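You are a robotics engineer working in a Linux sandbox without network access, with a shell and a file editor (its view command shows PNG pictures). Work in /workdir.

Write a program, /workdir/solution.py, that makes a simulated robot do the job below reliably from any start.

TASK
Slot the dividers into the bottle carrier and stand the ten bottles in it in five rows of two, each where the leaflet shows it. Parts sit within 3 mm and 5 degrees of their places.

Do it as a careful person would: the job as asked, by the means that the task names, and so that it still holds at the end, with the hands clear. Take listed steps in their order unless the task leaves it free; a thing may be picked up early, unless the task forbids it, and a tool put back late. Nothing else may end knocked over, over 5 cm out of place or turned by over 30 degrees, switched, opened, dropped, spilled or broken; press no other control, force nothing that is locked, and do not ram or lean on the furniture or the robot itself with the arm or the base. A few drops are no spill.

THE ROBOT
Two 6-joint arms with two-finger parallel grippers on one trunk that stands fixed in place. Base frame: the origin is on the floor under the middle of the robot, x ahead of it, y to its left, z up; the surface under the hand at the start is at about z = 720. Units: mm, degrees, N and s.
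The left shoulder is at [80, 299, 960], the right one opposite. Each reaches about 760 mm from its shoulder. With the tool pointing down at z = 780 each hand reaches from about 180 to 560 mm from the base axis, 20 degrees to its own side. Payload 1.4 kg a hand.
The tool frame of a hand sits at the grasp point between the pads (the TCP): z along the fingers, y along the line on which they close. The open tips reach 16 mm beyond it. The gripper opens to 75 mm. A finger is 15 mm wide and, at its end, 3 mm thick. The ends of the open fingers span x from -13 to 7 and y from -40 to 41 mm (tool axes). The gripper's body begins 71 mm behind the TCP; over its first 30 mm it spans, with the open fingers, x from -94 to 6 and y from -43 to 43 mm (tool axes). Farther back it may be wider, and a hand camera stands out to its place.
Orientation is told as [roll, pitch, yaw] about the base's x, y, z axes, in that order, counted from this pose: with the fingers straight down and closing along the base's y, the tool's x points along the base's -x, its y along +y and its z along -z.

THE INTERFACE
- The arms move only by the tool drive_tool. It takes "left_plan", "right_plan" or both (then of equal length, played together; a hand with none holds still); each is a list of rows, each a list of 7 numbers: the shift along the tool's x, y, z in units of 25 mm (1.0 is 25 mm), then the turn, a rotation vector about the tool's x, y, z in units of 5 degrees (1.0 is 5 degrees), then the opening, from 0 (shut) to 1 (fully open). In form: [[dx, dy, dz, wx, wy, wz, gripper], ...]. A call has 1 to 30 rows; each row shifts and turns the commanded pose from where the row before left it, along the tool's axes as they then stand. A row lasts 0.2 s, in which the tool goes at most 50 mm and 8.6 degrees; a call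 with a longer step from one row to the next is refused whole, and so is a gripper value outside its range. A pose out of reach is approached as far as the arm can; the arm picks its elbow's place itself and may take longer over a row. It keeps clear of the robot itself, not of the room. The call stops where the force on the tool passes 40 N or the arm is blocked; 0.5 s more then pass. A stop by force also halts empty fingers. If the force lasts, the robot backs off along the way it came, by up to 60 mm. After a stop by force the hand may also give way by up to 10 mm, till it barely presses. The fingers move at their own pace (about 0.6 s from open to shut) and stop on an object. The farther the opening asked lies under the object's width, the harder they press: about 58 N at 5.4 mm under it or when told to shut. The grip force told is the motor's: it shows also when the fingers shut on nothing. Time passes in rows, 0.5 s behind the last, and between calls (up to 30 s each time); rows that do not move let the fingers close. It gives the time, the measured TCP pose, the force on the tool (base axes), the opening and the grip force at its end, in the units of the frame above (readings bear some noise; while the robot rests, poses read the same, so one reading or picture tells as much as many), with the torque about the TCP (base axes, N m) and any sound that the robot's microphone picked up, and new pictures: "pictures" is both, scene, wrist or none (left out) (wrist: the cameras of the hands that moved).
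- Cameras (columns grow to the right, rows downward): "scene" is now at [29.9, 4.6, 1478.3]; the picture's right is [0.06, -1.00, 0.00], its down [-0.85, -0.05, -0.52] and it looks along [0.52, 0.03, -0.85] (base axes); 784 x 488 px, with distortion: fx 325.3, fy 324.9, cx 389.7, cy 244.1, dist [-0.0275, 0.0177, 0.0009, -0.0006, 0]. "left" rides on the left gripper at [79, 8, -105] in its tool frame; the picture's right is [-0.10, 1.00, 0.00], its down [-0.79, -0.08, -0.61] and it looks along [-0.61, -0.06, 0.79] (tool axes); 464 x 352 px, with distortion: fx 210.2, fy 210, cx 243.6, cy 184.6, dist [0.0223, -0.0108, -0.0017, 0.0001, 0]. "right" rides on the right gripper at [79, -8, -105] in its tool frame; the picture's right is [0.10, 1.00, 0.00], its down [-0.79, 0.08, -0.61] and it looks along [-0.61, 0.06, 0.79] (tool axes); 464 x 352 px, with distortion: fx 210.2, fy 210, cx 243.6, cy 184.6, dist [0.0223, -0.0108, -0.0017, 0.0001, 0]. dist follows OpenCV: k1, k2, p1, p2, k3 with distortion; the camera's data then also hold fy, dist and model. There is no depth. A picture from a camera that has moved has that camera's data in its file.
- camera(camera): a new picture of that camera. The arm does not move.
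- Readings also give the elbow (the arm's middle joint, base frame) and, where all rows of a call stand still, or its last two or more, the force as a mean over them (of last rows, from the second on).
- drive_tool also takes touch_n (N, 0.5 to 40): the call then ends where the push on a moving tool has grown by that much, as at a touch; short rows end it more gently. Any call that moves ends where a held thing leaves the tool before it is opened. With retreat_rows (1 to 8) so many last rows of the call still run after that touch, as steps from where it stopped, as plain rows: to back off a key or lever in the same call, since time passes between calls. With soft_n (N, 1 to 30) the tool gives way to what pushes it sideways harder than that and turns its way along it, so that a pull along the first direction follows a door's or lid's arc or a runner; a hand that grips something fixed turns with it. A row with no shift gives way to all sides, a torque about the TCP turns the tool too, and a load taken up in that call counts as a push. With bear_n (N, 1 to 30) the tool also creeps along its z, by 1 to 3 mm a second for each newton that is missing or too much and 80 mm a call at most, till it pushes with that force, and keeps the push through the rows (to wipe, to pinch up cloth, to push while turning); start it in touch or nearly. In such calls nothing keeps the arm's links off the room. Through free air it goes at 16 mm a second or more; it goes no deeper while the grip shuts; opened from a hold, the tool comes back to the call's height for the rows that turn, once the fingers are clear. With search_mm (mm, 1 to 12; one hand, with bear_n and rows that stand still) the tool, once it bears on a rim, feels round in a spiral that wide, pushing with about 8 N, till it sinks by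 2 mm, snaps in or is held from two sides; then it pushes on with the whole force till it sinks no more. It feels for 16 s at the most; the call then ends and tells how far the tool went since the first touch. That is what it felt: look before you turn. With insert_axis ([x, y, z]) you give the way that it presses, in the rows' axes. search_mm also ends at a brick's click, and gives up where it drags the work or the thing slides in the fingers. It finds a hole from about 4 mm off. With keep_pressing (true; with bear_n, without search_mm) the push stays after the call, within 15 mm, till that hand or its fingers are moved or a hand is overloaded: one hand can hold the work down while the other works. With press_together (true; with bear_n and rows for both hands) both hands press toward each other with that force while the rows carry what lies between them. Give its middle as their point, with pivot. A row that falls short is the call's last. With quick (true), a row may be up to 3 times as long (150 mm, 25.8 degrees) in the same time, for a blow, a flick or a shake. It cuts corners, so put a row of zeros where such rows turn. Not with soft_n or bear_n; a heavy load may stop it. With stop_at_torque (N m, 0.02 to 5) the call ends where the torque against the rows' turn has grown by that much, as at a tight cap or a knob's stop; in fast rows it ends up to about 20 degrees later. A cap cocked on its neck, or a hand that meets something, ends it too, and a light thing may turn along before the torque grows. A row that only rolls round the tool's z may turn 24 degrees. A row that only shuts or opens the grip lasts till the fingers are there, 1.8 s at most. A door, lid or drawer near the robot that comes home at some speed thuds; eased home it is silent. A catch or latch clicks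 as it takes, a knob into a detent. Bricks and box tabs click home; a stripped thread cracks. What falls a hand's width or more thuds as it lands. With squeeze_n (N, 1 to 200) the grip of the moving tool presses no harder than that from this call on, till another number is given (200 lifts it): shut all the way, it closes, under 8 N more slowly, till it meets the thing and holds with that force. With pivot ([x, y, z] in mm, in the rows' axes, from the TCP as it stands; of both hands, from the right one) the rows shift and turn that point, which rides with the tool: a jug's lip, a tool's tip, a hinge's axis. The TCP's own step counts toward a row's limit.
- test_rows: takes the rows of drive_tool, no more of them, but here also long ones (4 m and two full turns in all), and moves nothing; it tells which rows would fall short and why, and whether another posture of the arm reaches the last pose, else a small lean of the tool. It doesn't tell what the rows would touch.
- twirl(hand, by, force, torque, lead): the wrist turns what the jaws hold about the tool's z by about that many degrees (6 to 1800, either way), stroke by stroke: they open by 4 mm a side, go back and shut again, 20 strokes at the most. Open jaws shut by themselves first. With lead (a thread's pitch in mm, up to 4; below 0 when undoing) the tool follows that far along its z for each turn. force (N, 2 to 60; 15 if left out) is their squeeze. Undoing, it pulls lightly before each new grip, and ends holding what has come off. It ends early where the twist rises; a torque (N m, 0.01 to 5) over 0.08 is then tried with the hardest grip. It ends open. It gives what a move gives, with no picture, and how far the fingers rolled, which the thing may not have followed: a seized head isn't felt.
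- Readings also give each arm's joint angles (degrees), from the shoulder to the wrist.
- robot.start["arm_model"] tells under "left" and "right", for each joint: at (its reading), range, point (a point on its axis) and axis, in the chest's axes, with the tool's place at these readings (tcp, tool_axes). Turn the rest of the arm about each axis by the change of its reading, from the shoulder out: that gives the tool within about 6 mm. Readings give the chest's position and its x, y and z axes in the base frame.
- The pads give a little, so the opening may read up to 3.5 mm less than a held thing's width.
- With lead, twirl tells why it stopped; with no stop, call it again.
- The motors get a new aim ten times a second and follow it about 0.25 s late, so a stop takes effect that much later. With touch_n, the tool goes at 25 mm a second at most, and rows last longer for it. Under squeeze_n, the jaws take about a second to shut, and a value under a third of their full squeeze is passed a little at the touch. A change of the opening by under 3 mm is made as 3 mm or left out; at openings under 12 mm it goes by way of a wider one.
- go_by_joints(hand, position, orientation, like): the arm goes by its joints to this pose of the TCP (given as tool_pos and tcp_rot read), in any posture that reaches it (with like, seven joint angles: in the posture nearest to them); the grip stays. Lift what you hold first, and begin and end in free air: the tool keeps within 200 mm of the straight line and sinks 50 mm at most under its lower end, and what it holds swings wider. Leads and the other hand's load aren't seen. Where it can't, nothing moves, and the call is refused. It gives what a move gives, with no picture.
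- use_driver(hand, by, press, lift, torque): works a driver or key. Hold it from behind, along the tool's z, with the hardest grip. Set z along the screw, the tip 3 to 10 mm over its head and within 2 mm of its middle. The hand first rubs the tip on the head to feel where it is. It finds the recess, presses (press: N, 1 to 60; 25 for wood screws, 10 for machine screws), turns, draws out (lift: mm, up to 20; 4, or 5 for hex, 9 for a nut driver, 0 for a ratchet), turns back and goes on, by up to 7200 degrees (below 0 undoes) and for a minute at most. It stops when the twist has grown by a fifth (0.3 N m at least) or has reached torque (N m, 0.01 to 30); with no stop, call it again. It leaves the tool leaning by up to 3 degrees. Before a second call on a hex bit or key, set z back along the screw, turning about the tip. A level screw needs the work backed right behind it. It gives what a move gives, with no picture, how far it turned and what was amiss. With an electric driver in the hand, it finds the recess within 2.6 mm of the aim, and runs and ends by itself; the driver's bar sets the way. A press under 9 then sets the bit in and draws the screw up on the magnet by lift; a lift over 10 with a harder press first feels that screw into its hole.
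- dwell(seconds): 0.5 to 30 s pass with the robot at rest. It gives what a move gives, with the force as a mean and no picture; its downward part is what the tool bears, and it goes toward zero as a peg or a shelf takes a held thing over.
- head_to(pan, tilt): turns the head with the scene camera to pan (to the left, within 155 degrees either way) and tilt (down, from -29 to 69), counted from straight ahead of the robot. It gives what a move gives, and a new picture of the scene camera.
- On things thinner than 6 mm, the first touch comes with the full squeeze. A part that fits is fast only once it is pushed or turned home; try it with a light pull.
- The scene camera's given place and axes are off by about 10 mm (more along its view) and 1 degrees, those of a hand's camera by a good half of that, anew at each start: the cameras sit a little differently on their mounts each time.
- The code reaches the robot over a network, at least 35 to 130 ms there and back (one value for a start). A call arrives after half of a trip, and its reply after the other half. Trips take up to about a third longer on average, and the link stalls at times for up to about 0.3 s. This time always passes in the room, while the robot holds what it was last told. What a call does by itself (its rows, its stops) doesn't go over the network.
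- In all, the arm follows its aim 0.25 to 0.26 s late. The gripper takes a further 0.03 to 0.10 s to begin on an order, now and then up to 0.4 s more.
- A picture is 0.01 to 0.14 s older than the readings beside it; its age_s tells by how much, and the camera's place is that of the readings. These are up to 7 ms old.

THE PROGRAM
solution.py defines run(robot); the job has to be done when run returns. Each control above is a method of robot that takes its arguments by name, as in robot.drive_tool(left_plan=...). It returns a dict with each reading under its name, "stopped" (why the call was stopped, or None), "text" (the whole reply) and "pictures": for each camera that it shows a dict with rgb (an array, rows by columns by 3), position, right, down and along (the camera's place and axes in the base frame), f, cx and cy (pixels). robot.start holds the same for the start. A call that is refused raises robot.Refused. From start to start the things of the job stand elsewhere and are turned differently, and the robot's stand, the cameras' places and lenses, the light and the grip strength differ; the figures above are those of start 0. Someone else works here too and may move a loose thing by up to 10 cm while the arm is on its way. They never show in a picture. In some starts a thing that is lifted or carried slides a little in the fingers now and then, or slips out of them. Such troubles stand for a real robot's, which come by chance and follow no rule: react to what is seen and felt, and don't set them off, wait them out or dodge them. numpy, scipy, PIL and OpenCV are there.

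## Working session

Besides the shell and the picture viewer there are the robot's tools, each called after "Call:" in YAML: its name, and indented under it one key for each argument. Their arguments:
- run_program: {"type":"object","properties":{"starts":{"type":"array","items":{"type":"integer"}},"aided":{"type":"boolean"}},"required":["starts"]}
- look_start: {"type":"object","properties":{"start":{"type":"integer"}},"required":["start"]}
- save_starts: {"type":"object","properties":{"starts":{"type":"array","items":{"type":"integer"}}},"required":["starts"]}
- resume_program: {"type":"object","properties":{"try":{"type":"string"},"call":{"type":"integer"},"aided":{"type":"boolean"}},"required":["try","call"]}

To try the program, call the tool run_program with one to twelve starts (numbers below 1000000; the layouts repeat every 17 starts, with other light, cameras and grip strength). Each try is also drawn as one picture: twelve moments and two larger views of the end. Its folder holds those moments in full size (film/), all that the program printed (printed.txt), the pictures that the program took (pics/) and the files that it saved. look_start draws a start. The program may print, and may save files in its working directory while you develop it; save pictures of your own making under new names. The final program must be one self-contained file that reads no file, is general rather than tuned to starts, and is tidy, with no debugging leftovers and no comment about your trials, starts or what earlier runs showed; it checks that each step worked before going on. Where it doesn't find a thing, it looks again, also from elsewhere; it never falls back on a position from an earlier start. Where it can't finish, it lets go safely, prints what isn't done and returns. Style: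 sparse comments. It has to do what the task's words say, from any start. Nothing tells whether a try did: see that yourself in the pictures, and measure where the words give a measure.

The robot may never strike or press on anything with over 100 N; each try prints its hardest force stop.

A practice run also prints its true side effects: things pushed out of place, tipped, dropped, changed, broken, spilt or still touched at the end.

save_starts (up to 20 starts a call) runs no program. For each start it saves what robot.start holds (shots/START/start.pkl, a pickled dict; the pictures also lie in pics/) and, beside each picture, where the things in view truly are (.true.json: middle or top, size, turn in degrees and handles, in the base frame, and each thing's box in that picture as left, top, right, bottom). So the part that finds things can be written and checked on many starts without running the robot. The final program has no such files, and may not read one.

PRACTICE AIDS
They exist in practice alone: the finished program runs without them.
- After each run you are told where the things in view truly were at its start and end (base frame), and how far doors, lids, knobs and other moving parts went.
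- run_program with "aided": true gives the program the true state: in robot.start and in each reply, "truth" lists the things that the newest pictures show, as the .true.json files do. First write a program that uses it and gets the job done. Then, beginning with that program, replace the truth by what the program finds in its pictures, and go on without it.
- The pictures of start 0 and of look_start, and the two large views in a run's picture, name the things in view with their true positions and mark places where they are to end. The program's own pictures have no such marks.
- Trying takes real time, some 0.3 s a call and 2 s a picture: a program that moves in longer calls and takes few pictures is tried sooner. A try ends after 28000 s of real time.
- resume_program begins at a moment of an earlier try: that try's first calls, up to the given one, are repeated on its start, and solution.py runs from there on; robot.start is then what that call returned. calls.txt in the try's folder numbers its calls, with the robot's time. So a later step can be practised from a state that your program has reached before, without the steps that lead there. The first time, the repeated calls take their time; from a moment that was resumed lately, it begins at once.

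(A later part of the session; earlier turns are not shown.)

```bash
cd /workdir; cat src/f_watch.py src/g_plan.py
```

```text
# ---------------------------------------------------------------- keeping track

GROUND = box(np.arange(320, 701, 10), np.arange(-700, 701, 10), (TABLE,))
LOOKOUTS = [(260, 470, 1000, 0, 4), (370, 200, 1000, -20, 6), (455, 330, 980, 0, 10), (390, 500, 980, 15, 8),
            (530, 260, 960, -10, 20), (470, 430, 960, -40, 16), (330, 330, 980, 0, 0)]
EVERYWHERE = (550, 0), (240, 640)


def stances(thing):
    """The ways in which a thing may stand on the table or on a tray, and how far it may be off each."""
    if thing.shape.round:
        return [shift(z=TABLE + 3)], (4, 4, 2, 0.1, 0.1, 0)
    if thing.shape is CARRIER:
        return shift(z=TABLE) @ spin(np.arange(-48, 49, 4)), (5, 5, 0.05, 0.02, 0.02, 3)
    return shift(z=TABLE + 4) @ spin(np.arange(-48, 49, 4)), (5, 3, 1, 1, 0.2, 3)


class Watcher(Mover):
    """Finds the things and keeps their poses up to date."""

    def __init__(self, robot):
        super().__init__(robot)
        self.scene = Frame(self.belief, camera_pose(robot.start["pictures"]["scene"]))
        self.scene.loosen((8, 9, 14, 0.8, 0.8, 0.6))
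        self.carrier = Thing(self.belief, "carrier", CARRIER)
        self.dividers = [Thing(self.belief, "divider", DIVIDER) for _ in SLOTS]
        self.bottles = [Thing(self.belief, name, BOTTLES[name]) for name in CELLS]
        self.things += [self.carrier] + self.bottles + self.dividers
        self.votes, self.room = np.zeros((2, len(GROUND)))
        self.views = []

    def take_pictures(self, arms=None):
        """New views from the given arms' cameras, or from all cameras."""
        cameras = {arm.name: arm.camera for arm in arms or self.arms} | ({} if arms else {"scene": self.scene})
        self.views = [View(self.robot.camera(camera=name)["pictures"][name], camera) for name, camera in cameras.items()]

    def look(self, arms=None):
        """Updates all things from new pictures, and gives how well each one matched."""
        self.take_pictures(arms)
        self.views = [v for v in self.views if v.camera is self.scene or self.belief.locate(v)]
        qualities = {}
        for thing in sorted((t for t in self.things if t.known), key=lambda t: t.parent in self.arms):
            if thing.parent in self.arms:
                thing.loosen((0.3, 0.05, 0.3, 0.05, 0.2, 0.05), thing.parent.pose)
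            elif thing is self.carrier:
                thing.loosen((0.25, 0.25, 0, 0, 0, 0.1))
            elif not upright(thing.pose):
                thing.loosen((2, 2, 1, 1, 1, 1), np.eye(4))
            elif not thing.parent:
                thing.loosen((0.12, 0.12, 0.03, 0.01, 0.01, 0.03))
            elif thing.shape.round:
                thing.loosen((0.08, 0.08, 0, 0, 0, 0))
            qualities[thing] = self.belief.fit(thing, self.views)
            if not arms and not thing.parent and None not in (thing.cap_evidence, qualities[thing]):
                qualities[thing] = self.reconsider(thing, qualities[thing])
        missed = [t for t, quality in qualities.items() if quality is not None and quality < SEEN and not t.parent]
        log('  look', ' '.join('%s:%d' % (t.name[:4], 100 * q) for t, q in qualities.items() if q is not None)) #dbg
        shoot(self) #dbg
        if not arms:
            for thing in missed:
                thing.known = False
            for thing in missed:
                if upright(thing.pose):
                    qualities[thing] = self.find([thing], thing.at[:2], (120, 120), need=0.6)
            for thing in missed:
                thing.known = True
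        return qualities

    def reconsider(self, bottle, quality):
        """A bottle that has toppled looks much the same end for end or shifted along itself, so those are tried too."""
        belief, T, results = self.belief, bottle.pose, []
        saved, shifts = belief.save(), range(-36, 37, 12) if abs(T[2, 2]) < 0.98 else (0,)
        for end, known in ((T, quality), (T @ pose(turn([180, 0, 0]), UP * bottle.shape.height), 0)):
            poses = [end @ shift(z=z) for z in shifts if z or not known]
            known = belief.choose(bottle, self.views, poses, (4, 4, 1.5, 1, 1, 2), max(known + 0.05, SEEN)) or known
            results.append((known, known + belief.seam_share(bottle, self.views) * (known >= SEEN), belief.save()))
            belief.restore(saved)
        evidence = bottle.cap_evidence + results[0][1] - results[1][1]
        log('  reconsider', bottle.name, evidence, np.array([r[:2] for r in results]).ravel()) if evidence < 1 else 0 #dbg
        quality, _, saved = results[int(evidence < 0)]
        bottle.cap_evidence = min(abs(evidence), 1)
        belief.restore(saved)
        return quality

    def find(self, things, centre, reach, need=0.55):
        """Searches the newest views for things. The best matches are settled first; gives the last one's quality."""
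        options, quality = {}, 0
        for thing in things:
            if thing.shape not in options:
                options[thing.shape] = self.belief.scan(thing, self.views, stances(thing)[0], centre, reach)

        def choose(thing):
            poses = [T for T in options[thing.shape] if not self.belief.taken(thing, T)]
            return self.belief.choose(thing, self.views, poses[:8], stances(thing)[1], need)

        def trial(thing):
            saved, known = self.belief.save(), thing.known
            quality = choose(thing)
            self.belief.restore(saved)
            thing.known = known
            return -quality

        for thing in sorted(things, key=trial):
            quality = choose(thing)
            log('  find', thing.name, quality, thing.at, turn_of(thing.pose[:3, :3])) #dbg
        return quality

    def seek(self, thing, need):
        """Searches for a lost thing: standing free, standing in the carrier, or toppled."""
        near = thing.at[:2], (200, 200)
        need = self.find([thing], *near, need) or self.find([thing], *EVERYWHERE, need) or need
        if thing is not self.carrier:
            seats = CELLS.values() if thing.shape.round else [shift(z=z) @ slot for slot in SLOTS for z in range(0, 60, 12)]
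            spread = (2, 2, 0.2, 0.05, 0.05, 0) if thing.shape.round else (0.6, 0.5, 5, 0.5, 2, 0.3)
            seats = [self.carrier.pose @ seat for seat in seats]
            need = self.belief.choose(thing, self.views, seats, spread, need - 0.05, self.carrier) or need
        if thing.shape.round:
            poses = self.belief.hunt(thing, self.views, *near) + self.belief.hunt(thing, self.views, (560, 80), (260, 660))
            if quality := self.belief.choose(thing, self.views, poses, (4, 4, 4, 3, 3, 3), need + 0.03):
                thing.cap_evidence = 0
                self.reconsider(thing, quality)
            need = quality or need #dbg
        log('  seek', thing.name, thing.known, need, thing.middle, thing.pose[:3, 2], 'true', true(self, thing, None, np.eye(4))) #dbg

    def map_table(self):
        """Votes on where the views show bare table, judged by the colour in front of the carrier."""
        front = apply(self.carrier.pose, box((-90, -105), np.arange(-100, 101, 20), (0,)))
        for view in self.views:
            screens = self.belief.screens(None, view)
            near, seen = (view.inside(view.project(p)) & ~hidden(screens, view.camera.at, p, 8) for p in (front, GROUND))
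            if near.sum() > 4:
                wood = np.median(view.colours[view.pixels(view.project(front[near]))], axis=0)
                likeness = view.likeness(view.project(GROUND), (wood, (0.035, 0.045, 0.22)))
                self.votes += seen * (likeness - 0.5) * unit(view.camera.at - GROUND)[:, 2] ** 4
        for divider in self.dividers:
            self.votes -= divider.known * (abs(apply(inv(divider.pose), GROUND)[:, :2]) < (90, 40)).all(1)
        bare = cv2.medianBlur((self.votes > 0.02).reshape(len(np.unique(GROUND[:, 0])), -1).astype(np.uint8), 3)
        self.room = 10 * cv2.distanceTransform(np.pad(bare, 1), cv2.DIST_L2, 5)[1:-1, 1:-1].ravel()
        if (self.room >= 20).sum() > 200:
            inner = GROUND[self.room >= 20]
            self.brink = ConvexHull((inner[:, None] + box((-15, 150), (-15, 15), (0,))).reshape(-1, 3)[:, :2]).equations

    def lookout(self, arm, index):
        """Takes a hand to a lookout, if it can go there."""
        x, y, z, yaw, tilt = LOOKOUTS[index]
        goal, other = tool((x, y * arm.side, z), yaw * arm.side, tilt), self.other(arm)
        if gap(arm.balls(arm.solve(goal)[0]), other.balls(other.joints)) > 15:
            with suppress(Trouble):
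                self.travel(arm, goal, OPEN)

    def spread_out(self, index):
        for arm in sorted(self.arms, key=lambda arm: arm.side * arm.pose[1, 3]):
            if not arm.held:
                self.lookout(arm, index)

    def take_stock(self):
        """Looks from one place after another until every thing in doubt has been found, and then seen again."""
        confirmed = {t for t in self.things if t.parent in self.arms or t in self.dividers and t.parent and t.sure}
        confirmed |= {t for t in self.things if t.sure and not t.known}
        lost = {}
        for index in (None, 1, 0, 2, 3, 5, 4, 6):
            if index is not None:
                self.spread_out(index)
            qualities, lost = self.look(), {}
            for thing in self.things:
                quality = qualities.get(thing, 0)
                if thing in confirmed or (quality or 0) >= (0.5 if thing.sure else 0.6):
                    confirmed.add(thing)
                    thing.sure = True
                elif quality is not None and (quality < SEEN or not thing.sure):
                    lost[thing], thing.known, thing.sure = thing.known, False, False
            for thing in lost:
                self.seek(thing, max(qualities.get(thing, 0) + 0.08, 0.58))
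            for thing, known in lost.items():
                thing.known |= known
            log('  stock', index, [t.name for t in self.things if not t.sure]) #dbg
            if index is not None and all(t.sure for t in self.things):
                return
        for thing in lost:
            thing.known, thing.sure = (self.belief.fit(thing, self.views) or 0) >= SEEN, True

    def survey(self):
        for arm in self.arms:
            self.belief.match([(arm, View(self.robot.start["pictures"][arm.name], arm.camera))], Arm.trace_fingers)
            self.take_over(arm)
        for index in range(len(LOOKOUTS)):
            self.spread_out(index)
            if not self.carrier.known:
                self.take_pictures()
                self.views = self.views[-1:]
                self.find([self.carrier], EVERYWHERE[0], (200, 200))
                if not self.carrier.known:
                    continue
                self.find(self.bottles, *EVERYWHERE)
            self.look()
            if index >= 2:
                self.find([t for t in self.things if not t.known], *EVERYWHERE)
            self.map_table()
            if index >= 2 and all(t.known for t in self.things):
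                break


# ---------------------------------------------------------------- planning

Plan = namedtuple("Plan", "merit arm pick put")
GOOD = 10
SLIDE = 20  # a divider may be let go this far above its seat


class Planner(Watcher):
    """Chooses hands, grips, spots to set things aside on, and viewpoints."""

    def __init__(self, robot):
        super().__init__(robot)
        self.bad_grips, self.bad_spots = [], []

    def inside(self, T):
        return (abs(apply(inv(self.carrier.pose), T[:3, 3])[:2]) < (70, 160)).all()

    def rise(self, T):
        """How far a thing has to be above that pose to be clear of its surroundings."""
        if not upright(T):
            return 90
        if not self.inside(T):
            return 40
        at_end = abs(apply(inv(self.carrier.pose), T[:3, 3])[1]) > 105
        return max(TABLE + (HANDLE if at_end else FLOOR + DIVIDER.height) + 14 - T[2, 3], 40)

    def opening(self, shape, T):
        return min(shape.width + (12 if self.inside(T) else 30), OPEN) if upright(T) else OPEN

    def merits(self, arm, shape, grips, T, opening, solids, roll=0):
        """For each grip on a thing at T: its best merit, and the tool's pose in the thing's frame for it."""
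        grips = spin(shape.spins)[:, None] @ grips
        poses = T @ grips
        merit = np.full(poses.shape[:2], -199.0)
        outward = unit((T[:3, 3] - arm.chain.points[0]) * (1, 1, 0))
        ok = (poses[..., :3, 1] @ np.cross(UP, outward) > -0.5) & (poses[..., 2, 2] < -0.1)
        if ok.any():
            q, reach = arm.solve(np.array([shift(z=z) @ poses[ok] for z in (0, self.rise(T), 205)]))
            possible = reach[:2].min(0) > -4
            ok[ok], q, reach, high = possible, q[:, possible], reach[:2, possible].min(0), reach[2, possible] > 0
        if ok.any():
            room = self.clearance(poses[ok], hand_skin(round(opening)), solids, TABLE + (12 if upright(T) else -4))
            merit[ok] = (np.minimum(room, 20) + 3 * np.minimum(room - 8, 0) - 0.03 * abs(q[0, :, 5] - roll)
                         + 0.3 * np.minimum(reach, 20) + 4 * np.minimum(reach, 0) - 3 * ~high * (not self.inside(T)))
        return merit.max(0), grips[merit.argmax(0), np.arange(grips.shape[1])]

    def plan(self, thing, source, target, ignore=()):
        """The best hand and grip to take a thing from one pose to another."""
        shape, plans = thing.shape, []
        grips = shape.grips if upright(source) else shape.all_grips
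        for arm in self.arms:
            solids = self.obstacles(arm, [thing, *ignore])
            first, picks = self.merits(arm, shape, grips, source, self.opening(shape, source), solids)
            second, puts = self.merits(arm, shape, grips, target, shape.width + 8, solids)
            merit = np.minimum(first, second) + 0.2 * np.maximum(first, second)
            lever = (grips[:, :3, 3] - shape.middle) @ source[:2, :3].T
            merit -= 0.12 * norm(lever, axis=1) + 4 * upright(source) * grips[:, 0, 2] ** 2
            merit -= 9 * sum(distance(source @ picks, T) < 70 for hand, T in self.bad_grips if hand is arm)
            i = merit.argmax()
            plans.append(Plan(merit[i], arm, picks[i], puts[i]))
        return max(plans, key=lambda plan: plan.merit)

    def plan_held(self, arm, target):
        """The best way to put the held thing at a pose, as it really lies in the fingers."""
        shape, grip = arm.held.shape, inv(arm.held.local)
        target = target if shape.round else shift(z=SLIDE) @ target
        roll = np.clip(arm.joints[5], -60, 60) * (grip[2, 0] > 0)
        merit, put = self.merits(arm, shape, grip[None], target, shape.width + 8, self.obstacles(arm), roll)
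        return Plan(merit[0], arm, grip, put[0])

    def spots(self, thing, near):
        """Free places on the bare table, near and safe ones first, that are not in the way of a divider's handling."""
        spots = GROUND[self.room >= 50]
        solids = np.vstack([t.solids() for t in self.things if t.known and t is not thing])
        spots = spots[heights(solids, spots + 40 * UP).max(1).min(0) > 55]
        loose = [d.pose for d in self.dividers if d.known and not d.parent]
        for T in loose + [self.carrier.pose @ slot for slot in SLOTS if loose]:
            spots = spots[(abs(apply(inv(T), spots)[:, :2]) > (240, 90)).any(1)]
        for other in self.bottles:
            if other.known and other is not thing and not upright(other.pose):
                spots = spots[norm(spots - other.middle, axis=1) > 170]
        for bad in self.bad_spots:
            spots = spots[norm((spots - bad)[:, :2], axis=1) > 35]
        chosen = []
        for spot in spots[np.argsort(norm(spots - near, axis=1) + 3 * self.risk(spots))]:
            if all(norm(spot - other) > 45 for other in chosen):
                chosen.append(spot)
        return [pose(p=spot) for spot in chosen[:14]]

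    def beds(self, thing, spots):
        """The ways in which a bottle can lie, or a divider stand, on those spots."""
        shape, beds = thing.shape, []
        rest = pose(turn([0, 90, 0]), (-shape.height / 2, 0, shape.radius)) if shape.round else np.eye(4)
        solids = np.vstack([t.solids() for t in self.things if t.known and t is not thing])
        for spot, turned in product(spots, spin(np.arange(0, 360 if shape.round else 180, 30))):
            spine = apply(spot @ turned, box((-70, -35, 35, 70), (0,), (0,)))
            room = self.room[norm(GROUND - spine[:, None], axis=2).argmin(1)].min()
            if room >= 30 and self.clearance(spot @ turned @ rest, shape.skin, solids, 0) > 20:
                beds.append(spot @ turned @ rest)
        return beds

    def relay(self, thing, places, goal, least):
        """The plan and place for the best stop on a thing's way to its goal, if any has that much merit."""
        best = None, None
        for place in places:
            plan = self.plan(thing, thing.pose, place)
            if plan.merit > least:
                merit = min(plan.merit, self.plan(thing, place, goal).merit)
                log('  spot', place[:3, 3], plan.merit, merit) #dbg
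                if merit > least:
                    least, best = merit + 1, (plan, place)
                if merit > 18:
                    break
        return best

    def work_room(self, plan, source, target):
        """Joint angles of the working arm along a plan, and a test whether the idle arm is clear of them."""
        work = np.array([shift(z=z) @ T for T in (source @ plan.pick, target @ plan.put) for z in (0, 110)])
        q, idle = plan.arm.solve(work)[0], self.other(plan.arm)
        busy = plan.arm.balls(np.vstack([q, np.linspace(q[1], q[3], 8)] + [plan.arm.joints] * bool(plan.arm.held)))
        return q, lambda joints, margin: gap(idle.balls(joints), busy).min() > margin + self.shyness

    def make_way(self, plan, source, target):
        """Moves the idle hand off if it is in the way."""
        idle = self.other(plan.arm)
        if not self.work_room(plan, source, target)[1](idle.joints, 22):
            self.lookout(idle, 0)

    def watch(self, plan, thing, target):
        """Puts the idle hand where it is clear of the work and sees the target across the other's line of sight."""
        arm, skin = self.other(plan.arm), hand_skin(round(OPEN))
        q, clear = self.work_room(plan, thing.pose, target)
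        focus, options = target[:3, 3] + 90 * UP, [arm.pose]
        for far, yaw, dip in product(range(220, 600, 40), range(10, 90, 15), (30, 42, 54)):
            T = tool((0, 0, 0), -arm.side * yaw, 68 - dip)
            sight = turn([0, 0, -arm.side * yaw]) @ turn([0, dip, 0])[:, 0]
            options.append(pose(p=focus - far * sight - (T @ arm.camera.local)[:3, 3]) @ T)
        options = np.array(options)
        eyes = (options @ arm.camera.local)[:, :3, 3]
        joints, reach = arm.solve(options)
        across = unit((focus - eyes) * (1, 1, 0)) @ (target @ plan.put)[:3, 1]
        screens = np.vstack([self.obstacles(arm, [thing]), plan.arm.solids(q[2])])
        marks = apply(target, thing.shape.skin)
        seen = np.array([1.05 - hidden(screens, eye, marks, 0).mean() for eye in eyes])
        score = seen * (0.1 + across ** 2) / norm(focus - eyes, axis=1) * (reach > 0)
        score[0] *= 1.4 * clear(arm.joints, 22)
        for i in np.argsort(-score)[:np.count_nonzero(score)]:
            if not i:
                return
            if clear(joints[i], 32) and self.clearance(options[i], skin, self.obstacles(arm)) > 40:
                log('  observer', arm.name, eyes[i], 'across', across[i], 'seen', seen[i]) #dbg
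                return self.travel(arm, options[i], OPEN)
        self.lookout(arm, 0)
```

```bash
cd /workdir; cat src/h_hand.py
```

```text
# ---------------------------------------------------------------- handling

class Handler(Planner):
    """Picks things up and puts them down under the cameras' watch."""

    def steer(self, arm, aim, tolerance, rounds, landing=False):
        """Corrects the tool by sight until it, or the foot of its load, lies as at the pose aim().

        With landing, the error is judged as it will be once the shoulder has lowered the load.
        Gives the error that is left, as a multiple of the tolerance."""
        urge = np.zeros(6)
        for left in range(rounds, -1, -1):
            point = arm.held.local[:3, 3] if arm.held else np.zeros(3)
            goal, here = aim(), apply(arm.pose, point)
            error = np.r_[apply(goal, point) - here, turn_of(goal[:3, :3] @ arm.pose[:3, :3].T)]
            J = arm.chain.jacobian(arm.joints, here)[1]
            across = unit(goal[:3, 1] * (1, 1, 0))
            W = np.kron(np.eye(2), [np.cross(across, UP), across, UP])
            if landing:
                # A bottle that leans between the pads rights itself about its middle.
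                W[0] += W[4] * DEG * arm.held.shape.middle[2] * arm.held.shape.round
                W[:, 2] -= W @ J[:, 1] / J[2, 1]
            W /= np.array(tolerance)[:, None]
            miss = W @ error
            if landing:
                W[2, 2] = 1 / tolerance[2]
                miss[2] = (error[2] + tolerance[2] + 1) / tolerance[2]
            log('   steer', miss * tolerance) #dbg
            if abs(miss).max() < 1 or not left:
                return abs(miss).max()
            urge = self.nudge(arm, W @ J, miss, urge)
            if arm.held:
                self.check_hold(arm)
            else:
                self.look([arm])

    def expect(self, thing):
        thing.sure = (self.look()[thing] or 0) >= SEEN
        if not thing.sure:
            raise Trouble("the %s is not where it should be" % thing.name)

    def pick(self, thing, plan):
        arm, shape = plan.arm, thing.shape
        widest = 2 * shape.radius if shape.round and not upright(thing.pose) else shape.width
        log('PICK', thing.name, thing.at, arm.name, 'merit', plan.merit, 'at', plan.pick[:3, 3], 'tilt', np.arccos(-plan.pick[2, 2]) / DEG) #dbg
        above = shift(z=apply(thing.pose, shape.skin)[:, 2].max() + 30 - (thing.pose @ plan.pick)[2, 3])
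        goal = above @ thing.pose @ plan.pick
        self.bad_grips.append((arm, thing.pose @ plan.pick))
        self.travel(arm, goal, self.opening(shape, thing.pose))
        self.expect(thing)
        if distance(above @ thing.pose @ plan.pick, goal) > 30:
            raise Trouble("the %s has moved" % thing.name)
        self.steer(arm, lambda: above @ thing.pose @ plan.pick, (8, (arm.opening - widest) / 4, 12, 4, 4, 4), 2)
        self.glide(arm, thing.pose @ plan.pick)
        self.look([arm])
        if self.steer(arm, lambda: thing.pose @ plan.pick, (2.5, 2, 3, 1.5, 2.5, 5 if shape.round else 1.5), 5) > 2:
            raise Trouble("the hand does not get to the %s" % thing.name)
        arm.planned_grip = plan.pick
        self.seize(thing, arm, widest)

    def seize(self, thing, arm, widest):
        """Shuts the fingers on the thing and lifts it."""
        self.grip(arm, 0)
        log('  gripped', arm.width, thing.shape.width, DBG['last'][arm.name + '_gripper_force']) #dbg
        if not max(thing.shape.width - 6, 0.8) < arm.width < widest + 2:
            raise Trouble("the grip missed the %s" % thing.name)
        self.bad_grips.clear()
        self.attach(thing, arm)
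        self.glide(arm, shift(z=self.rise(thing.pose)) @ arm.pose, learn=False)
        self.check_hold(arm)

    def attach(self, thing, arm):
        """The pads centre the thing and square it up; its other errors stay."""
        T = inv(arm.pose) @ thing.pose
        pinch = apply(inv(T), (0, 0, 0)) * ((0, 0, 1) if thing.shape.round else (1, 0, 1))
        axis = T[:3, 2 if thing.shape.round else 1]
        square = unit(axis * ((1, 0, 1) if thing.shape.round else (0, 1, 0)))
        R = turn(np.cross(axis, square) / DEG) @ T[:3, :3]
        arm.held = thing
        thing.put(arm.pose @ pose(R, apply(T, pinch) * (1, 0, 1) - R @ pinch), arm, (1, 0.6, 1, 0.4, 0.6, 0.4), arm.pose)

    def detach(self, arm):
        """The thing settles: a bottle on its foot, a divider down its grooves."""
        thing, T, arm.held = arm.held, arm.held.pose, None
        parent, level = (self.carrier, TABLE + FLOOR) if self.inside(T) else (None, TABLE)
        seats = self.carrier.pose @ np.array([slot @ S for slot in SLOTS for S in spin(DIVIDER.spins)])
        seat = seats[distance(seats, T).argmin()]
        if thing.shape.round and upright(T):
            thing.put(shift(*T[:2, 3], level), parent, (1.5, 1.5, 0.2, 0.05, 0.05, 0))
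        elif not thing.shape.round and upright(T) and (abs(inv(seat) @ T)[:3, 3] < (12, 5, 20)).all():
            thing.put(seat, parent, (0.6, 0.5, 3, 0.5, 0.5, 0.3))
        else:
            thing.put(T, parent, (4, 4, 4, 3, 3, 3))

    def check_hold(self, arm):
        """Measures anew how the thing lies in the fingers, since it may have slid or turned there."""
        thing = arm.held
        before = thing.local #dbg
        if arm.width < thing.shape.width / 6:
            raise Trouble("the %s has left the hand" % thing.name)
        R, give = thing.local[:3, :3].T, 0.5 if thing.shape.round else 1.5
        root = np.zeros((6, 4))
        root[:3, :2], root[:3, 2] = give * R[:, ::2], 2.5 * thing.pose[2, :3]
        root[:, 3] = np.r_[R @ np.cross((0, 1, 0), thing.local[:3, 3]) * DEG, R[:, 1]]
        self.belief.loosen(thing.slot, root)
        qualities = self.look()
        if qualities[self.carrier] is not None and qualities[self.carrier] < SEEN and self.inside(thing.pose):
            raise Trouble("the carrier is not where it was")
        if (quality := qualities[thing]) is None:
            log('  hold out of sight') #dbg
            return
        if quality < 0.6:
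            turned = arm.pose @ pose(turn(box((0,), range(-42, 43, 6), (0,)))) @ thing.local
            poses = [shift(z=z) @ T for T in turned for z in (0, -10)]
            quality = self.belief.choose(thing, self.views, poses, (4, 4, 4, 2, 2, 1), max(quality + 0.04, SEEN), arm) or quality
        log('  hold', quality, 'slid', (inv(before) @ thing.local)[:3, 3], turn_of((inv(before) @ thing.local)[:3, :3]), 'w', arm.width, bias(self, arm)) #dbg
        if quality < SEEN:
            raise Trouble("the %s is not seen in the hand" % thing.name)

    def unclasp(self, arm, by):
        self.detach(arm)
        self.relax(arm)
        self.grip(arm, arm.width + by)

    def release(self, arm):
        """Lets go of the held thing and draws the hand off."""
        thing = arm.held
        self.unclasp(arm, 11)
        self.glide(arm, shift(z=apply(thing.pose, thing.shape.skin)[:, 2].max() + 32 - arm.pose[2, 3]) @ arm.pose)
        self.expect(thing)

    def carry(self, arm, place):
        """Brings the held thing over the pose place(). Gives the tool's pose as a function of the thing's height."""
        thing = arm.held

        def aim(z):
            return shift(z=z) @ place() @ plan.put @ inv(plan.pick) @ inv(thing.local)

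        for _ in range(3):
            plan = self.plan_held(arm, place())
            if plan.merit < -20:
                raise Trouble("the %s cannot be brought to its place" % thing.name)
            if self.inside(place()):
                self.watch(plan, thing, place())
            else:
                self.make_way(plan, thing.pose, place())
            goal = aim(self.rise(place()))
            self.travel(arm, goal)
            self.check_hold(arm)
            if distance(aim(self.rise(place())), goal) < 20:
                return aim
        raise Trouble("the place of the %s keeps moving" % thing.name)

    def stand(self, arm, place):
        thing = arm.held #dbg
        self.set_down(arm, place)
        self.release(arm)
        log('STOOD', thing.name, *rel(self, thing, inv(self.carrier.pose) @ place())[:4]) #dbg

    def regrip(self, arm, place):
        """Rests a thing that has slid, and takes it again as was planned while it stays between the fingers."""
        thing = arm.held
        self.set_down(arm, place)
        meant = thing.local @ arm.planned_grip
        log('REGRIP', meant[:3, 3], turn_of(meant[:3, :3])) #dbg
        self.unclasp(arm, 8)
        self.glide(arm, arm.pose @ pose(turn(turn_of(meant[:3, :3]) * (0, 1, 0)), meant[:3, 3] * (1, 0, 1)), 4)
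        self.seize(thing, arm, thing.shape.width)

    def set_down(self, arm, place):
        """Sets the held thing down at the pose place()."""
        thing, aim = arm.held, self.carry(arm, place)
        log('STAND', thing.name) #dbg
        if self.inside(place()):
            for height, lower in ((self.rise(place()), 42), (42, 6)):
                if self.steer(arm, lambda: aim(height), (2.2, 2.2, 8, 1.2, 1.2, 5), 5) > 1.8:
                    raise Trouble("the %s does not get over its cell" % thing.name)
                self.lower(arm, aim, lower)
            self.steer(arm, lambda: aim(0), (0.8, 0.8, 3.5, 1.2, 1.2, 6), 8, landing=True)
            self.land(arm, aim)
        else:
            self.bad_spots.append(apply(place(), thing.shape.middle))
            self.lower(arm, aim, 8)
            self.steer(arm, lambda: aim(0), (8, 8, 6, 2, 2, 8), 3, landing=True)
            self.land(arm, aim)
            self.bad_spots.pop()

    def lower(self, arm, aim, height):
        self.glide(arm, aim(height), 7, learn=False)
        self.check_hold(arm)
        if arm.pose[2, 3] > aim(height + 12)[2, 3] or not upright(aim(height) @ inv(arm.pose)):
            raise Trouble("the %s is caught on something" % arm.held.name)

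    def sink(self, arm, depth):
        """Lowers the tool by the shoulder alone, the one move that keeps to its line. The soft wrist yields to a touch."""
        shoulder, rate = np.eye(6)[1], -arm.chain.jacobian(arm.joints)[1][2, 1]
        goal = arm.q + max(depth, 0) / rate * shoulder
        for push in (1.3, 1.6, 1.9):
            lead = arm.lead(push * shoulder)
            self.drive(arm, [(arm.q + goal) / 2 + lead] + 3 * [goal + lead] + [goal + arm.lead(0)])
            if (goal - arm.q)[1] * rate < 1.5:
                break

    def land(self, arm, aim):
        self.sink(arm, arm.pose[2, 3] - aim(0)[2, 3])
        log('   land', 'left', ((arm.pose - aim(0)) @ arm.held.local)[:3, 3]) #dbg
        if arm.pose[2, 3] - aim(0)[2, 3] > 7:
            raise Trouble("the %s does not go down" % arm.held.name)

    def rock(self, arm):
        """Sways the wrist, so that a divider that bears on the rim finds its grooves."""
        sway = np.linalg.solve(arm.chain.jacobian(arm.joints)[1][(0, 1, 5), 3:], np.r_[arm.pose[:2, 1], 0])
        sway = np.r_[0, 0, 0, sway / abs(sway).max()]
        self.drive(arm, [arm.command + k * sway for k in (1, 1.8, 2.4, 0, -1, -1.8, -2.4, -3, 1, 2, 2.8, 3.4, 0)])

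    def slot_in(self, arm, place):
        """Lowers the held divider down its grooves to the pose place()."""
        thing, aim, mouth = arm.held, self.carry(arm, place), WALL - FLOOR
        slot = inv(self.carrier.pose) @ place() #dbg
        log('SLOT', slot[1, 3]) #dbg

        def entered():
            return arm.pose[2, 3] < aim(mouth - 4)[2, 3]

        for _ in range(4):
            self.glide(arm, aim(mouth + 7), 5)
            self.check_hold(arm)
            self.steer(arm, lambda: aim(mouth), (1.2, 0.7, 4, 1.5, 1.2, 0.6), 7, landing=True)
            self.sink(arm, arm.pose[2, 3] - aim(mouth - 12)[2, 3])
            log('  sunk', entered(), *rel(self, thing, slot)[:2]) #dbg
            if not entered():
                self.rock(arm)
            self.check_hold(arm)
            log('  entered', *rel(self, thing, slot)) #dbg
            if entered() and upright(thing.pose):
                break
        else:
            raise Trouble("the divider does not enter its grooves")
        low = np.clip(TABLE + 10 - apply(aim(0), hand_skin(5))[:, 2].min(), 0, SLIDE)
        for push in (3, 10, 20):
            self.glide(arm, aim(low - push), 5, learn=False)
            self.check_hold(arm)
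            log('  down', *rel(self, thing, slot)) #dbg
            if thing.at[2] < TABLE + FLOOR + low + 1.5:
                break
        self.release(arm)
        log('SLOTTED', *rel(self, thing, slot)) #dbg
```

```bash
cd /workdir; cat src/i_job.py src/z_dbg.py; cat dev/ed.py
```

```text
# ---------------------------------------------------------------- the job

Step = namedtuple("Step", "name things place")
TRIES = 8


class Job(Handler):
    def __init__(self, robot):
        super().__init__(robot)
        self.steps = [Step(n + " divider", self.dividers, slot) for n, slot in zip(("first", "second", "third", "fourth"), SLOTS)]
        self.steps += [Step(b.name + " bottle", [b], CELLS[b.name]) for b in self.bottles]
        self.tries, self.done = Counter(), set()

    def offset(self, thing, place):
        """How far the thing is from a place in the carrier, in mm, a degree of lean counting 0.7."""
        T = inv(self.carrier.pose @ place) @ thing.pose
        x, y, z = apply(T, thing.shape.middle) - thing.shape.middle
        return max(np.hypot(x, y), 0.75 * z, 0.7 * np.arccos(min(T[2, 2], 1)) / DEG)

    def error(self, step):
        return min((self.offset(t, step.place) for t in step.things if t.known and t.parent not in self.arms), default=np.inf)

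    def missing(self, things):
        for thing in things:
            thing.sure = thing.known
        return Impasse("the %s is missing" % things[0].name)

    def take(self, thing, plan, target):
        if plan.merit < -20:
            raise Impasse("there is no grip for the %s" % thing.name)
        self.make_way(plan, thing.pose, target)
        self.pick(thing, plan)

    def set_aside(self, thing, near, least=-10):
        """Stands a bottle on a free spot. One that cannot be stood up as it lies is laid down another way round."""
        spots = self.spots(thing, near)
        plan, place = self.relay(thing, spots, self.carrier.pose @ CELLS[thing.name], least)
        if spots and not plan and not upright(thing.pose):
            plan, place = self.relay(thing, self.beds(thing, spots), spots[0], least)
        if plan:
            self.take(thing, plan, place)
            self.stand(plan.arm, lambda: place)
        return bool(plan)

    def rescue(self, thing):
        """Sets aside a toppled or stray bottle or, where it cannot be gripped, one of its neighbours."""
        around = [b for b in self.bottles if b.known and b is not thing and norm(b.middle - thing.middle) < 140]
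        around.sort(key=lambda b: norm(b.middle - thing.middle))
        for bottle, least in [(thing, 4), (thing, -8)] + [(b, -5) for b in around] + [(thing, -20)]:
            if self.set_aside(bottle, bottle.middle, least):
                return
        raise Impasse("there is no grip for the %s" % thing.name)

    def clear_grip(self, thing, target):
        """Sets aside the bottles that stand in the way of the best grip."""
        bottles = [b for b in self.bottles if b.known and not b.parent and b is not thing]
        plan = self.plan(thing, thing.pose, target, bottles)
        for bottle in bottles:
            sweep = pose(p=box((0,), (0,), (0, 30, 60))) @ thing.pose @ plan.pick
            skin = hand_skin(round(self.opening(thing.shape, thing.pose)))
            if plan.merit > -20 and self.clearance(sweep, skin, bottle.solids(), 0).min() < 16:
                self.set_aside(bottle, bottle.at)

    def fetch_divider(self, step):
        """Takes a loose divider or, where its hand cannot reach the slot, one from an earlier slot."""
        target, known = self.carrier.pose @ step.place, [d for d in self.dividers if d.known]
        seats = {d: slot for d in known for slot in SLOTS if slot is not step.place and self.offset(d, slot) < 8}
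        loose = [d for d in known if d not in seats]
        if not loose:
            raise self.missing(self.dividers)
        thing = min(loose, key=lambda d: norm(d.at - target[:3, 3]))
        if self.plan(thing, thing.pose, target, self.bottles).merit < GOOD and not self.inside(thing.pose):
            earlier = [d for d in seats if seats[d][1, 3] > step.place[1, 3]]
            thing = max([thing] + earlier, key=lambda d: self.plan(d, d.pose, target, self.bottles).merit)
        self.clear_grip(thing, target)
        self.take(thing, self.plan(thing, thing.pose, target), target)

    def fetch_bottle(self, thing, target):
        if not thing.known:
            raise self.missing([thing])
        plan = self.plan(thing, thing.pose, target)
        if plan.merit < GOOD:
            self.set_aside(thing, target[:3, 3], plan.merit + 4)
            plan = self.plan(thing, thing.pose, target)
        if plan.merit < 0:
            self.clear_grip(thing, target)
            plan = self.plan(thing, thing.pose, target)
        self.take(thing, plan, target)

    def do(self, step):
        def place():
            return self.carrier.pose @ step.place

        if not self.holder():
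            if step.things is self.dividers:
                self.fetch_divider(step)
            else:
                self.fetch_bottle(step.things[0], place())
        arm = self.holder()
        if arm.held not in step.things or self.plan_held(arm, place()).merit < -20:
            self.put_down(arm)
        elif step.things is self.dividers:
            self.slot_in(arm, place)
        else:
            self.stand(arm, place)

    def holder(self):
        return next((arm for arm in self.arms if arm.held), None)

    def put_down(self, arm, for_good=False):
        """Deals with a thing that cannot go to its place as it is held."""
        thing = arm.held
        spots = self.spots(thing, thing.at)
        beds = self.beds(thing, spots)
        if thing.shape.round:
            options = [(self.stand, spots), (self.stand, beds)]
        else:
            slots = [self.carrier.pose @ s.place for s in self.steps[:len(SLOTS)] if self.error(s) > 20]
            options = [(self.stand, beds)] if for_good else [(self.slot_in, slots), (self.regrip, beds)]
        for put, places in options:
            merits = [self.plan_held(arm, T).merit for T in places]
            if max(merits, default=-99) > -20:
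                place = places[np.argmax(merits)]
                return put(arm, lambda: place)
        raise Impasse("there is no place for the %s" % thing.name)

    def draw_back(self, arm):
        """Gets a hand clear after a step has failed."""
        thing = arm.held
        if thing and arm.width < thing.shape.width / 6:
            self.detach(arm)
            thing.loosen((8, 8, 0 if thing.parent else 3, 0, 0, 0))
            thing.sure = False
        if arm.opening == 0 and not arm.held:
            self.grip(arm, arm.width + 11)
        skin = apply(arm.held.local, arm.held.shape.skin) if arm.held else hand_skin(round(arm.width))
        lifts = pose(p=box((0,), (0,), range(0, 130, 10))) @ arm.pose
        self.glide(arm, lifts[(self.clearance(lifts, skin, self.obstacles(arm)) > 12).argmax()], learn=False)

    def attempt(self, action, *arguments):
        """Runs an action. If it fails, gets the hands clear and finds out how things stand. Gives the tries used up."""
        try:
            action(*arguments)
            return 1
        except (Trouble, self.robot.Refused) as trouble:
            log('TROUBLE', trouble) #dbg
            for arm in self.arms:
                with suppress(Trouble):
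                    self.draw_back(arm)
            self.take_stock()
            return getattr(trouble, "tries", 1)

    def stray(self):
        """A bottle that has toppled or stands in a wrong cell."""
        for bottle in self.bottles:
            if bottle.known and not self.holder() and self.tries[bottle] < TRIES:
                if not upright(bottle.pose) or self.inside(bottle.pose) and self.offset(bottle, CELLS[bottle.name]) > 20:
                    return bottle
        return None

    def next_step(self):
        """The first step that is not done. One that was done once is judged less strictly."""
        for step in self.steps:
            if self.error(step) < (2.4 if step.name in self.done else min(1.7 + 0.17 * self.tries[step.name], 2.4)):
                self.done.add(step.name)
            elif self.tries[step.name] < TRIES:
                return step
        return None

    def work(self):
        while step := self.next_step():
            bottle = self.stray()
            log('STEP', 'rescue ' + bottle.name if bottle else step.name, self.tries[bottle or step.name] + 1, self.error(step)) #dbg
            self.tries[bottle or step.name] += self.attempt(self.rescue, bottle) if bottle else self.attempt(self.do, step)
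            if not self.next_step():
                self.take_stock()

    def finish(self):
        """Empties the hands, takes them clear and tells what is not done."""
        for _ in range(3):
            if arm := self.holder():
                self.attempt(self.put_down, arm, True)
        if arm := self.holder():
            self.attempt(self.sink, arm, apply(arm.held.pose, arm.held.shape.skin)[:, 2].min() - TABLE)
        if arm := self.holder():
            self.attempt(self.release, arm)
        self.spread_out(0)
        for step in self.steps:
            if self.error(step) > 3:
                print("Not done: the %s is not in its place." % step.name)
        for s in self.steps: log('FINAL', s.name, *rel(self, min(s.things, key=lambda t: self.offset(t, s.place)), s.place)[:4]) #dbg


def rel(job, thing, place): #dbg
    T = inv(job.carrier.pose @ place) @ thing.pose #dbg
    return apply(T, thing.shape.middle) - thing.shape.middle, np.arccos(min(T[2, 2], 1)) / DEG, 'true', true(job, thing, job.carrier, place), 'carrier', job.carrier.at[:2], turn_of(job.carrier.pose[:3, :3])[2] #dbg
def run(robot):
    job = Job(robot)
    try:
        job.survey()
        if job.carrier.known:
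            job.work()
    except Exception as error:
        import traceback; log('CRASH', traceback.format_exc()) #dbg
        print("The work broke off: %r" % error)
    job.finish()


import sys, time, pickle, os
np.set_printoptions(precision=2, suppress=True, linewidth=250, legacy='1.25')
DBG = dict(t=0, n=0, shot=0, out=None, calls=[], truth={}, t0=time.time(), pic=None)
def log(*a):
    print('%5.1f' % DBG['t'], *[round(float(x), 2) if isinstance(x, (float, np.floating)) else x for x in a], file=DBG['out'], flush=True)
def shoot(job):
    DBG['shot'] += 1
    log('  shot', DBG['shot'], 'call', DBG['n'])
    if DBG['pic']: DBG['pic'](job, DBG['shot'])
def true(job, thing, parent, place):
    L = [t for k in ('scene', 'left', 'right') for t in DBG['truth'].get(k, [])]
    c = [t for t in L if t['name'] == 'bottle carrier']
    m = [t for t in L if thing.name in t['name'] and 'tray' not in t['name'] and (thing.shape.round or c and norm(t['centre'] - thing.middle - c[0]['centre'] + job.carrier.middle) < 24)]
    if not c or not m: return None
    C = pose(turn([0, 0, c[0]['yaw'] + 90]), [*c[0]['centre'][:2], 720]) if parent else np.eye(4)
    if parent and abs(turn_of(job.carrier.pose[:3, :3])[2] - c[0]['yaw'] - 90) < .6: C[:3, :3] = job.carrier.pose[:3, :3]
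    return str(apply(inv(C @ place), m[0]['centre']) - UP * thing.shape.height / 2) + ' tilt %s abs %s' % (m[0]['tilt'], thing.middle - m[0]['centre'])
def bias(job, arm):
    t = arm.held; L = [x for k in ('scene', 'left', 'right') for x in DBG['truth'].get(k, [])]
    c = [x for x in L if x['name'] == 'bottle carrier']; m = [x for x in L if t.name in x['name']]
    if not (c and m and t.shape.round and job.inside(t.pose)): return ''
    C = pose(turn([0, 0, c[0]['yaw'] + 90]), [*c[0]['centre'][:2], 720])
    e = apply(inv(job.carrier.pose), t.middle) - apply(inv(C), m[0]['centre']); y = unit((job.carrier.pose[:3, :3].T @ arm.pose[:3, 1]) * (1, 1, 0))
    return 'BIAS %s %d %.1f %.1f %.1f' % (t.name, t.at[2] - 730, e @ np.cross(y, UP), e @ y, e[2])
class Spy:
    def __init__(s, robot):
        s.r, s.start, s.Refused = robot, robot.start, robot.Refused
        s.keep('start', {}, robot.start)
    def keep(s, name, k, r):
        c = dict(r); c['pictures'] = {}
        for n, p in r.get('pictures', {}).items():
            c['pictures'][n] = dict(p, rgb=cv2.imencode('.png', np.asarray(p['rgb']), [cv2.IMWRITE_PNG_COMPRESSION, 1])[1] if name == 'start' else None)
        DBG['calls'].append((name, k, c))
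    def drop(s, k):
        n = DBG.pop('drop'); (key, rows), = k.items(); rows = [list(r) for r in rows[:n]]
        for r in rows[-2:]: r[6] = 1
        s.r.drive_tool(**{key: rows})
        return dict(s.r.drive_tool(**{key: [[0] * 7]}), stopped='EMULATED drop in row %d' % n)
    def __getattr__(s, name):
        def f(**k):
            DBG['n'] += 1
            try: r = s.drop(k) if DBG.get('drop') and name == 'drive_tool' else getattr(s.r, name)(**k)
            except s.Refused as e:
                log('REFUSED', name, e); DBG['calls'].append((name, k, str(e))); raise
            DBG['t'] = r.get('time_s', DBG['t']); s.keep(name, k, r)
            if 'time_s' in r: DBG['last'] = r
            if 'truth' in r and r.get('pictures'): DBG['truth'][list(r['pictures'])[0]] = r['truth']
            ex = {a: b for a, b in r.items() if a not in s.start and 'mean' not in a and a != 'taken' and 'allow' not in a}
            if r.get('stopped') or ex: log('REPLY', name, r.get('stopped'), ex)
            return r
        return f
DROPS = 0
_travel = Mover.travel
def travel(self, arm, goal, opening=0):
    t = arm.held
    if t and t.shape.round and t.name not in DBG:
        rng = np.random.default_rng(int(DBG['t'] * 10)); DBG[t.name] = 1
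        if rng.random() < DROPS: DBG['drop'] = int(rng.integers(5, 9))
    _travel(self, arm, goal, opening)
Mover.travel = travel
SLIDES = 1
_pick, _held, _regrip = Handler.pick, Planner.plan_held, Handler.regrip
def pick(self, thing, plan):
    if not SLIDES or thing.shape.round or thing.parent: return _pick(self, thing, plan)
    _pick(self, thing, plan._replace(pick=shift(z=12) @ plan.pick @ pose(turn([0, 5, 0]))))
    plan.arm.planned_grip = plan.pick; DBG['slid'] = 1
def plan_held(self, arm, target):
    p = _held(self, arm, target)
    return p._replace(merit=-199) if DBG.get('slid') and not arm.held.shape.round and self.inside(target) else p
def regrip(self, arm, place):
    DBG['slid'] = 0; _regrip(self, arm, place)
Handler.pick, Planner.plan_held, Handler.regrip = pick, plan_held, regrip
_run = run
def run(robot):
    DBG['out'] = open('out.txt', 'w')
    try: _run(Spy(robot))
    finally:
        log('END real', time.time() - DBG['t0'], 'cpu', time.process_time())
        pickle.dump(DBG['calls'], open('calls.pkl', 'wb'))
class F:
    def __init__(s,n):
        import glob; s.f=glob.glob(f'/workdir/src/{n}_*.py')[0]; s.s=open(s.f).read()
    def __enter__(s): return s
    def __exit__(s,e,*a):
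        if e is None: open(s.f,'w').write(s.s)
    def r(s,a,b):
        assert a in s.s,('missing',a); s.s=s.s.replace(a,b)
    def cut(s,a,b,new):
        i=s.s.index(a);j=s.s.index(b,i+1) if b else len(s.s);s.s=s.s[:i]+new+s.s[j:]
```

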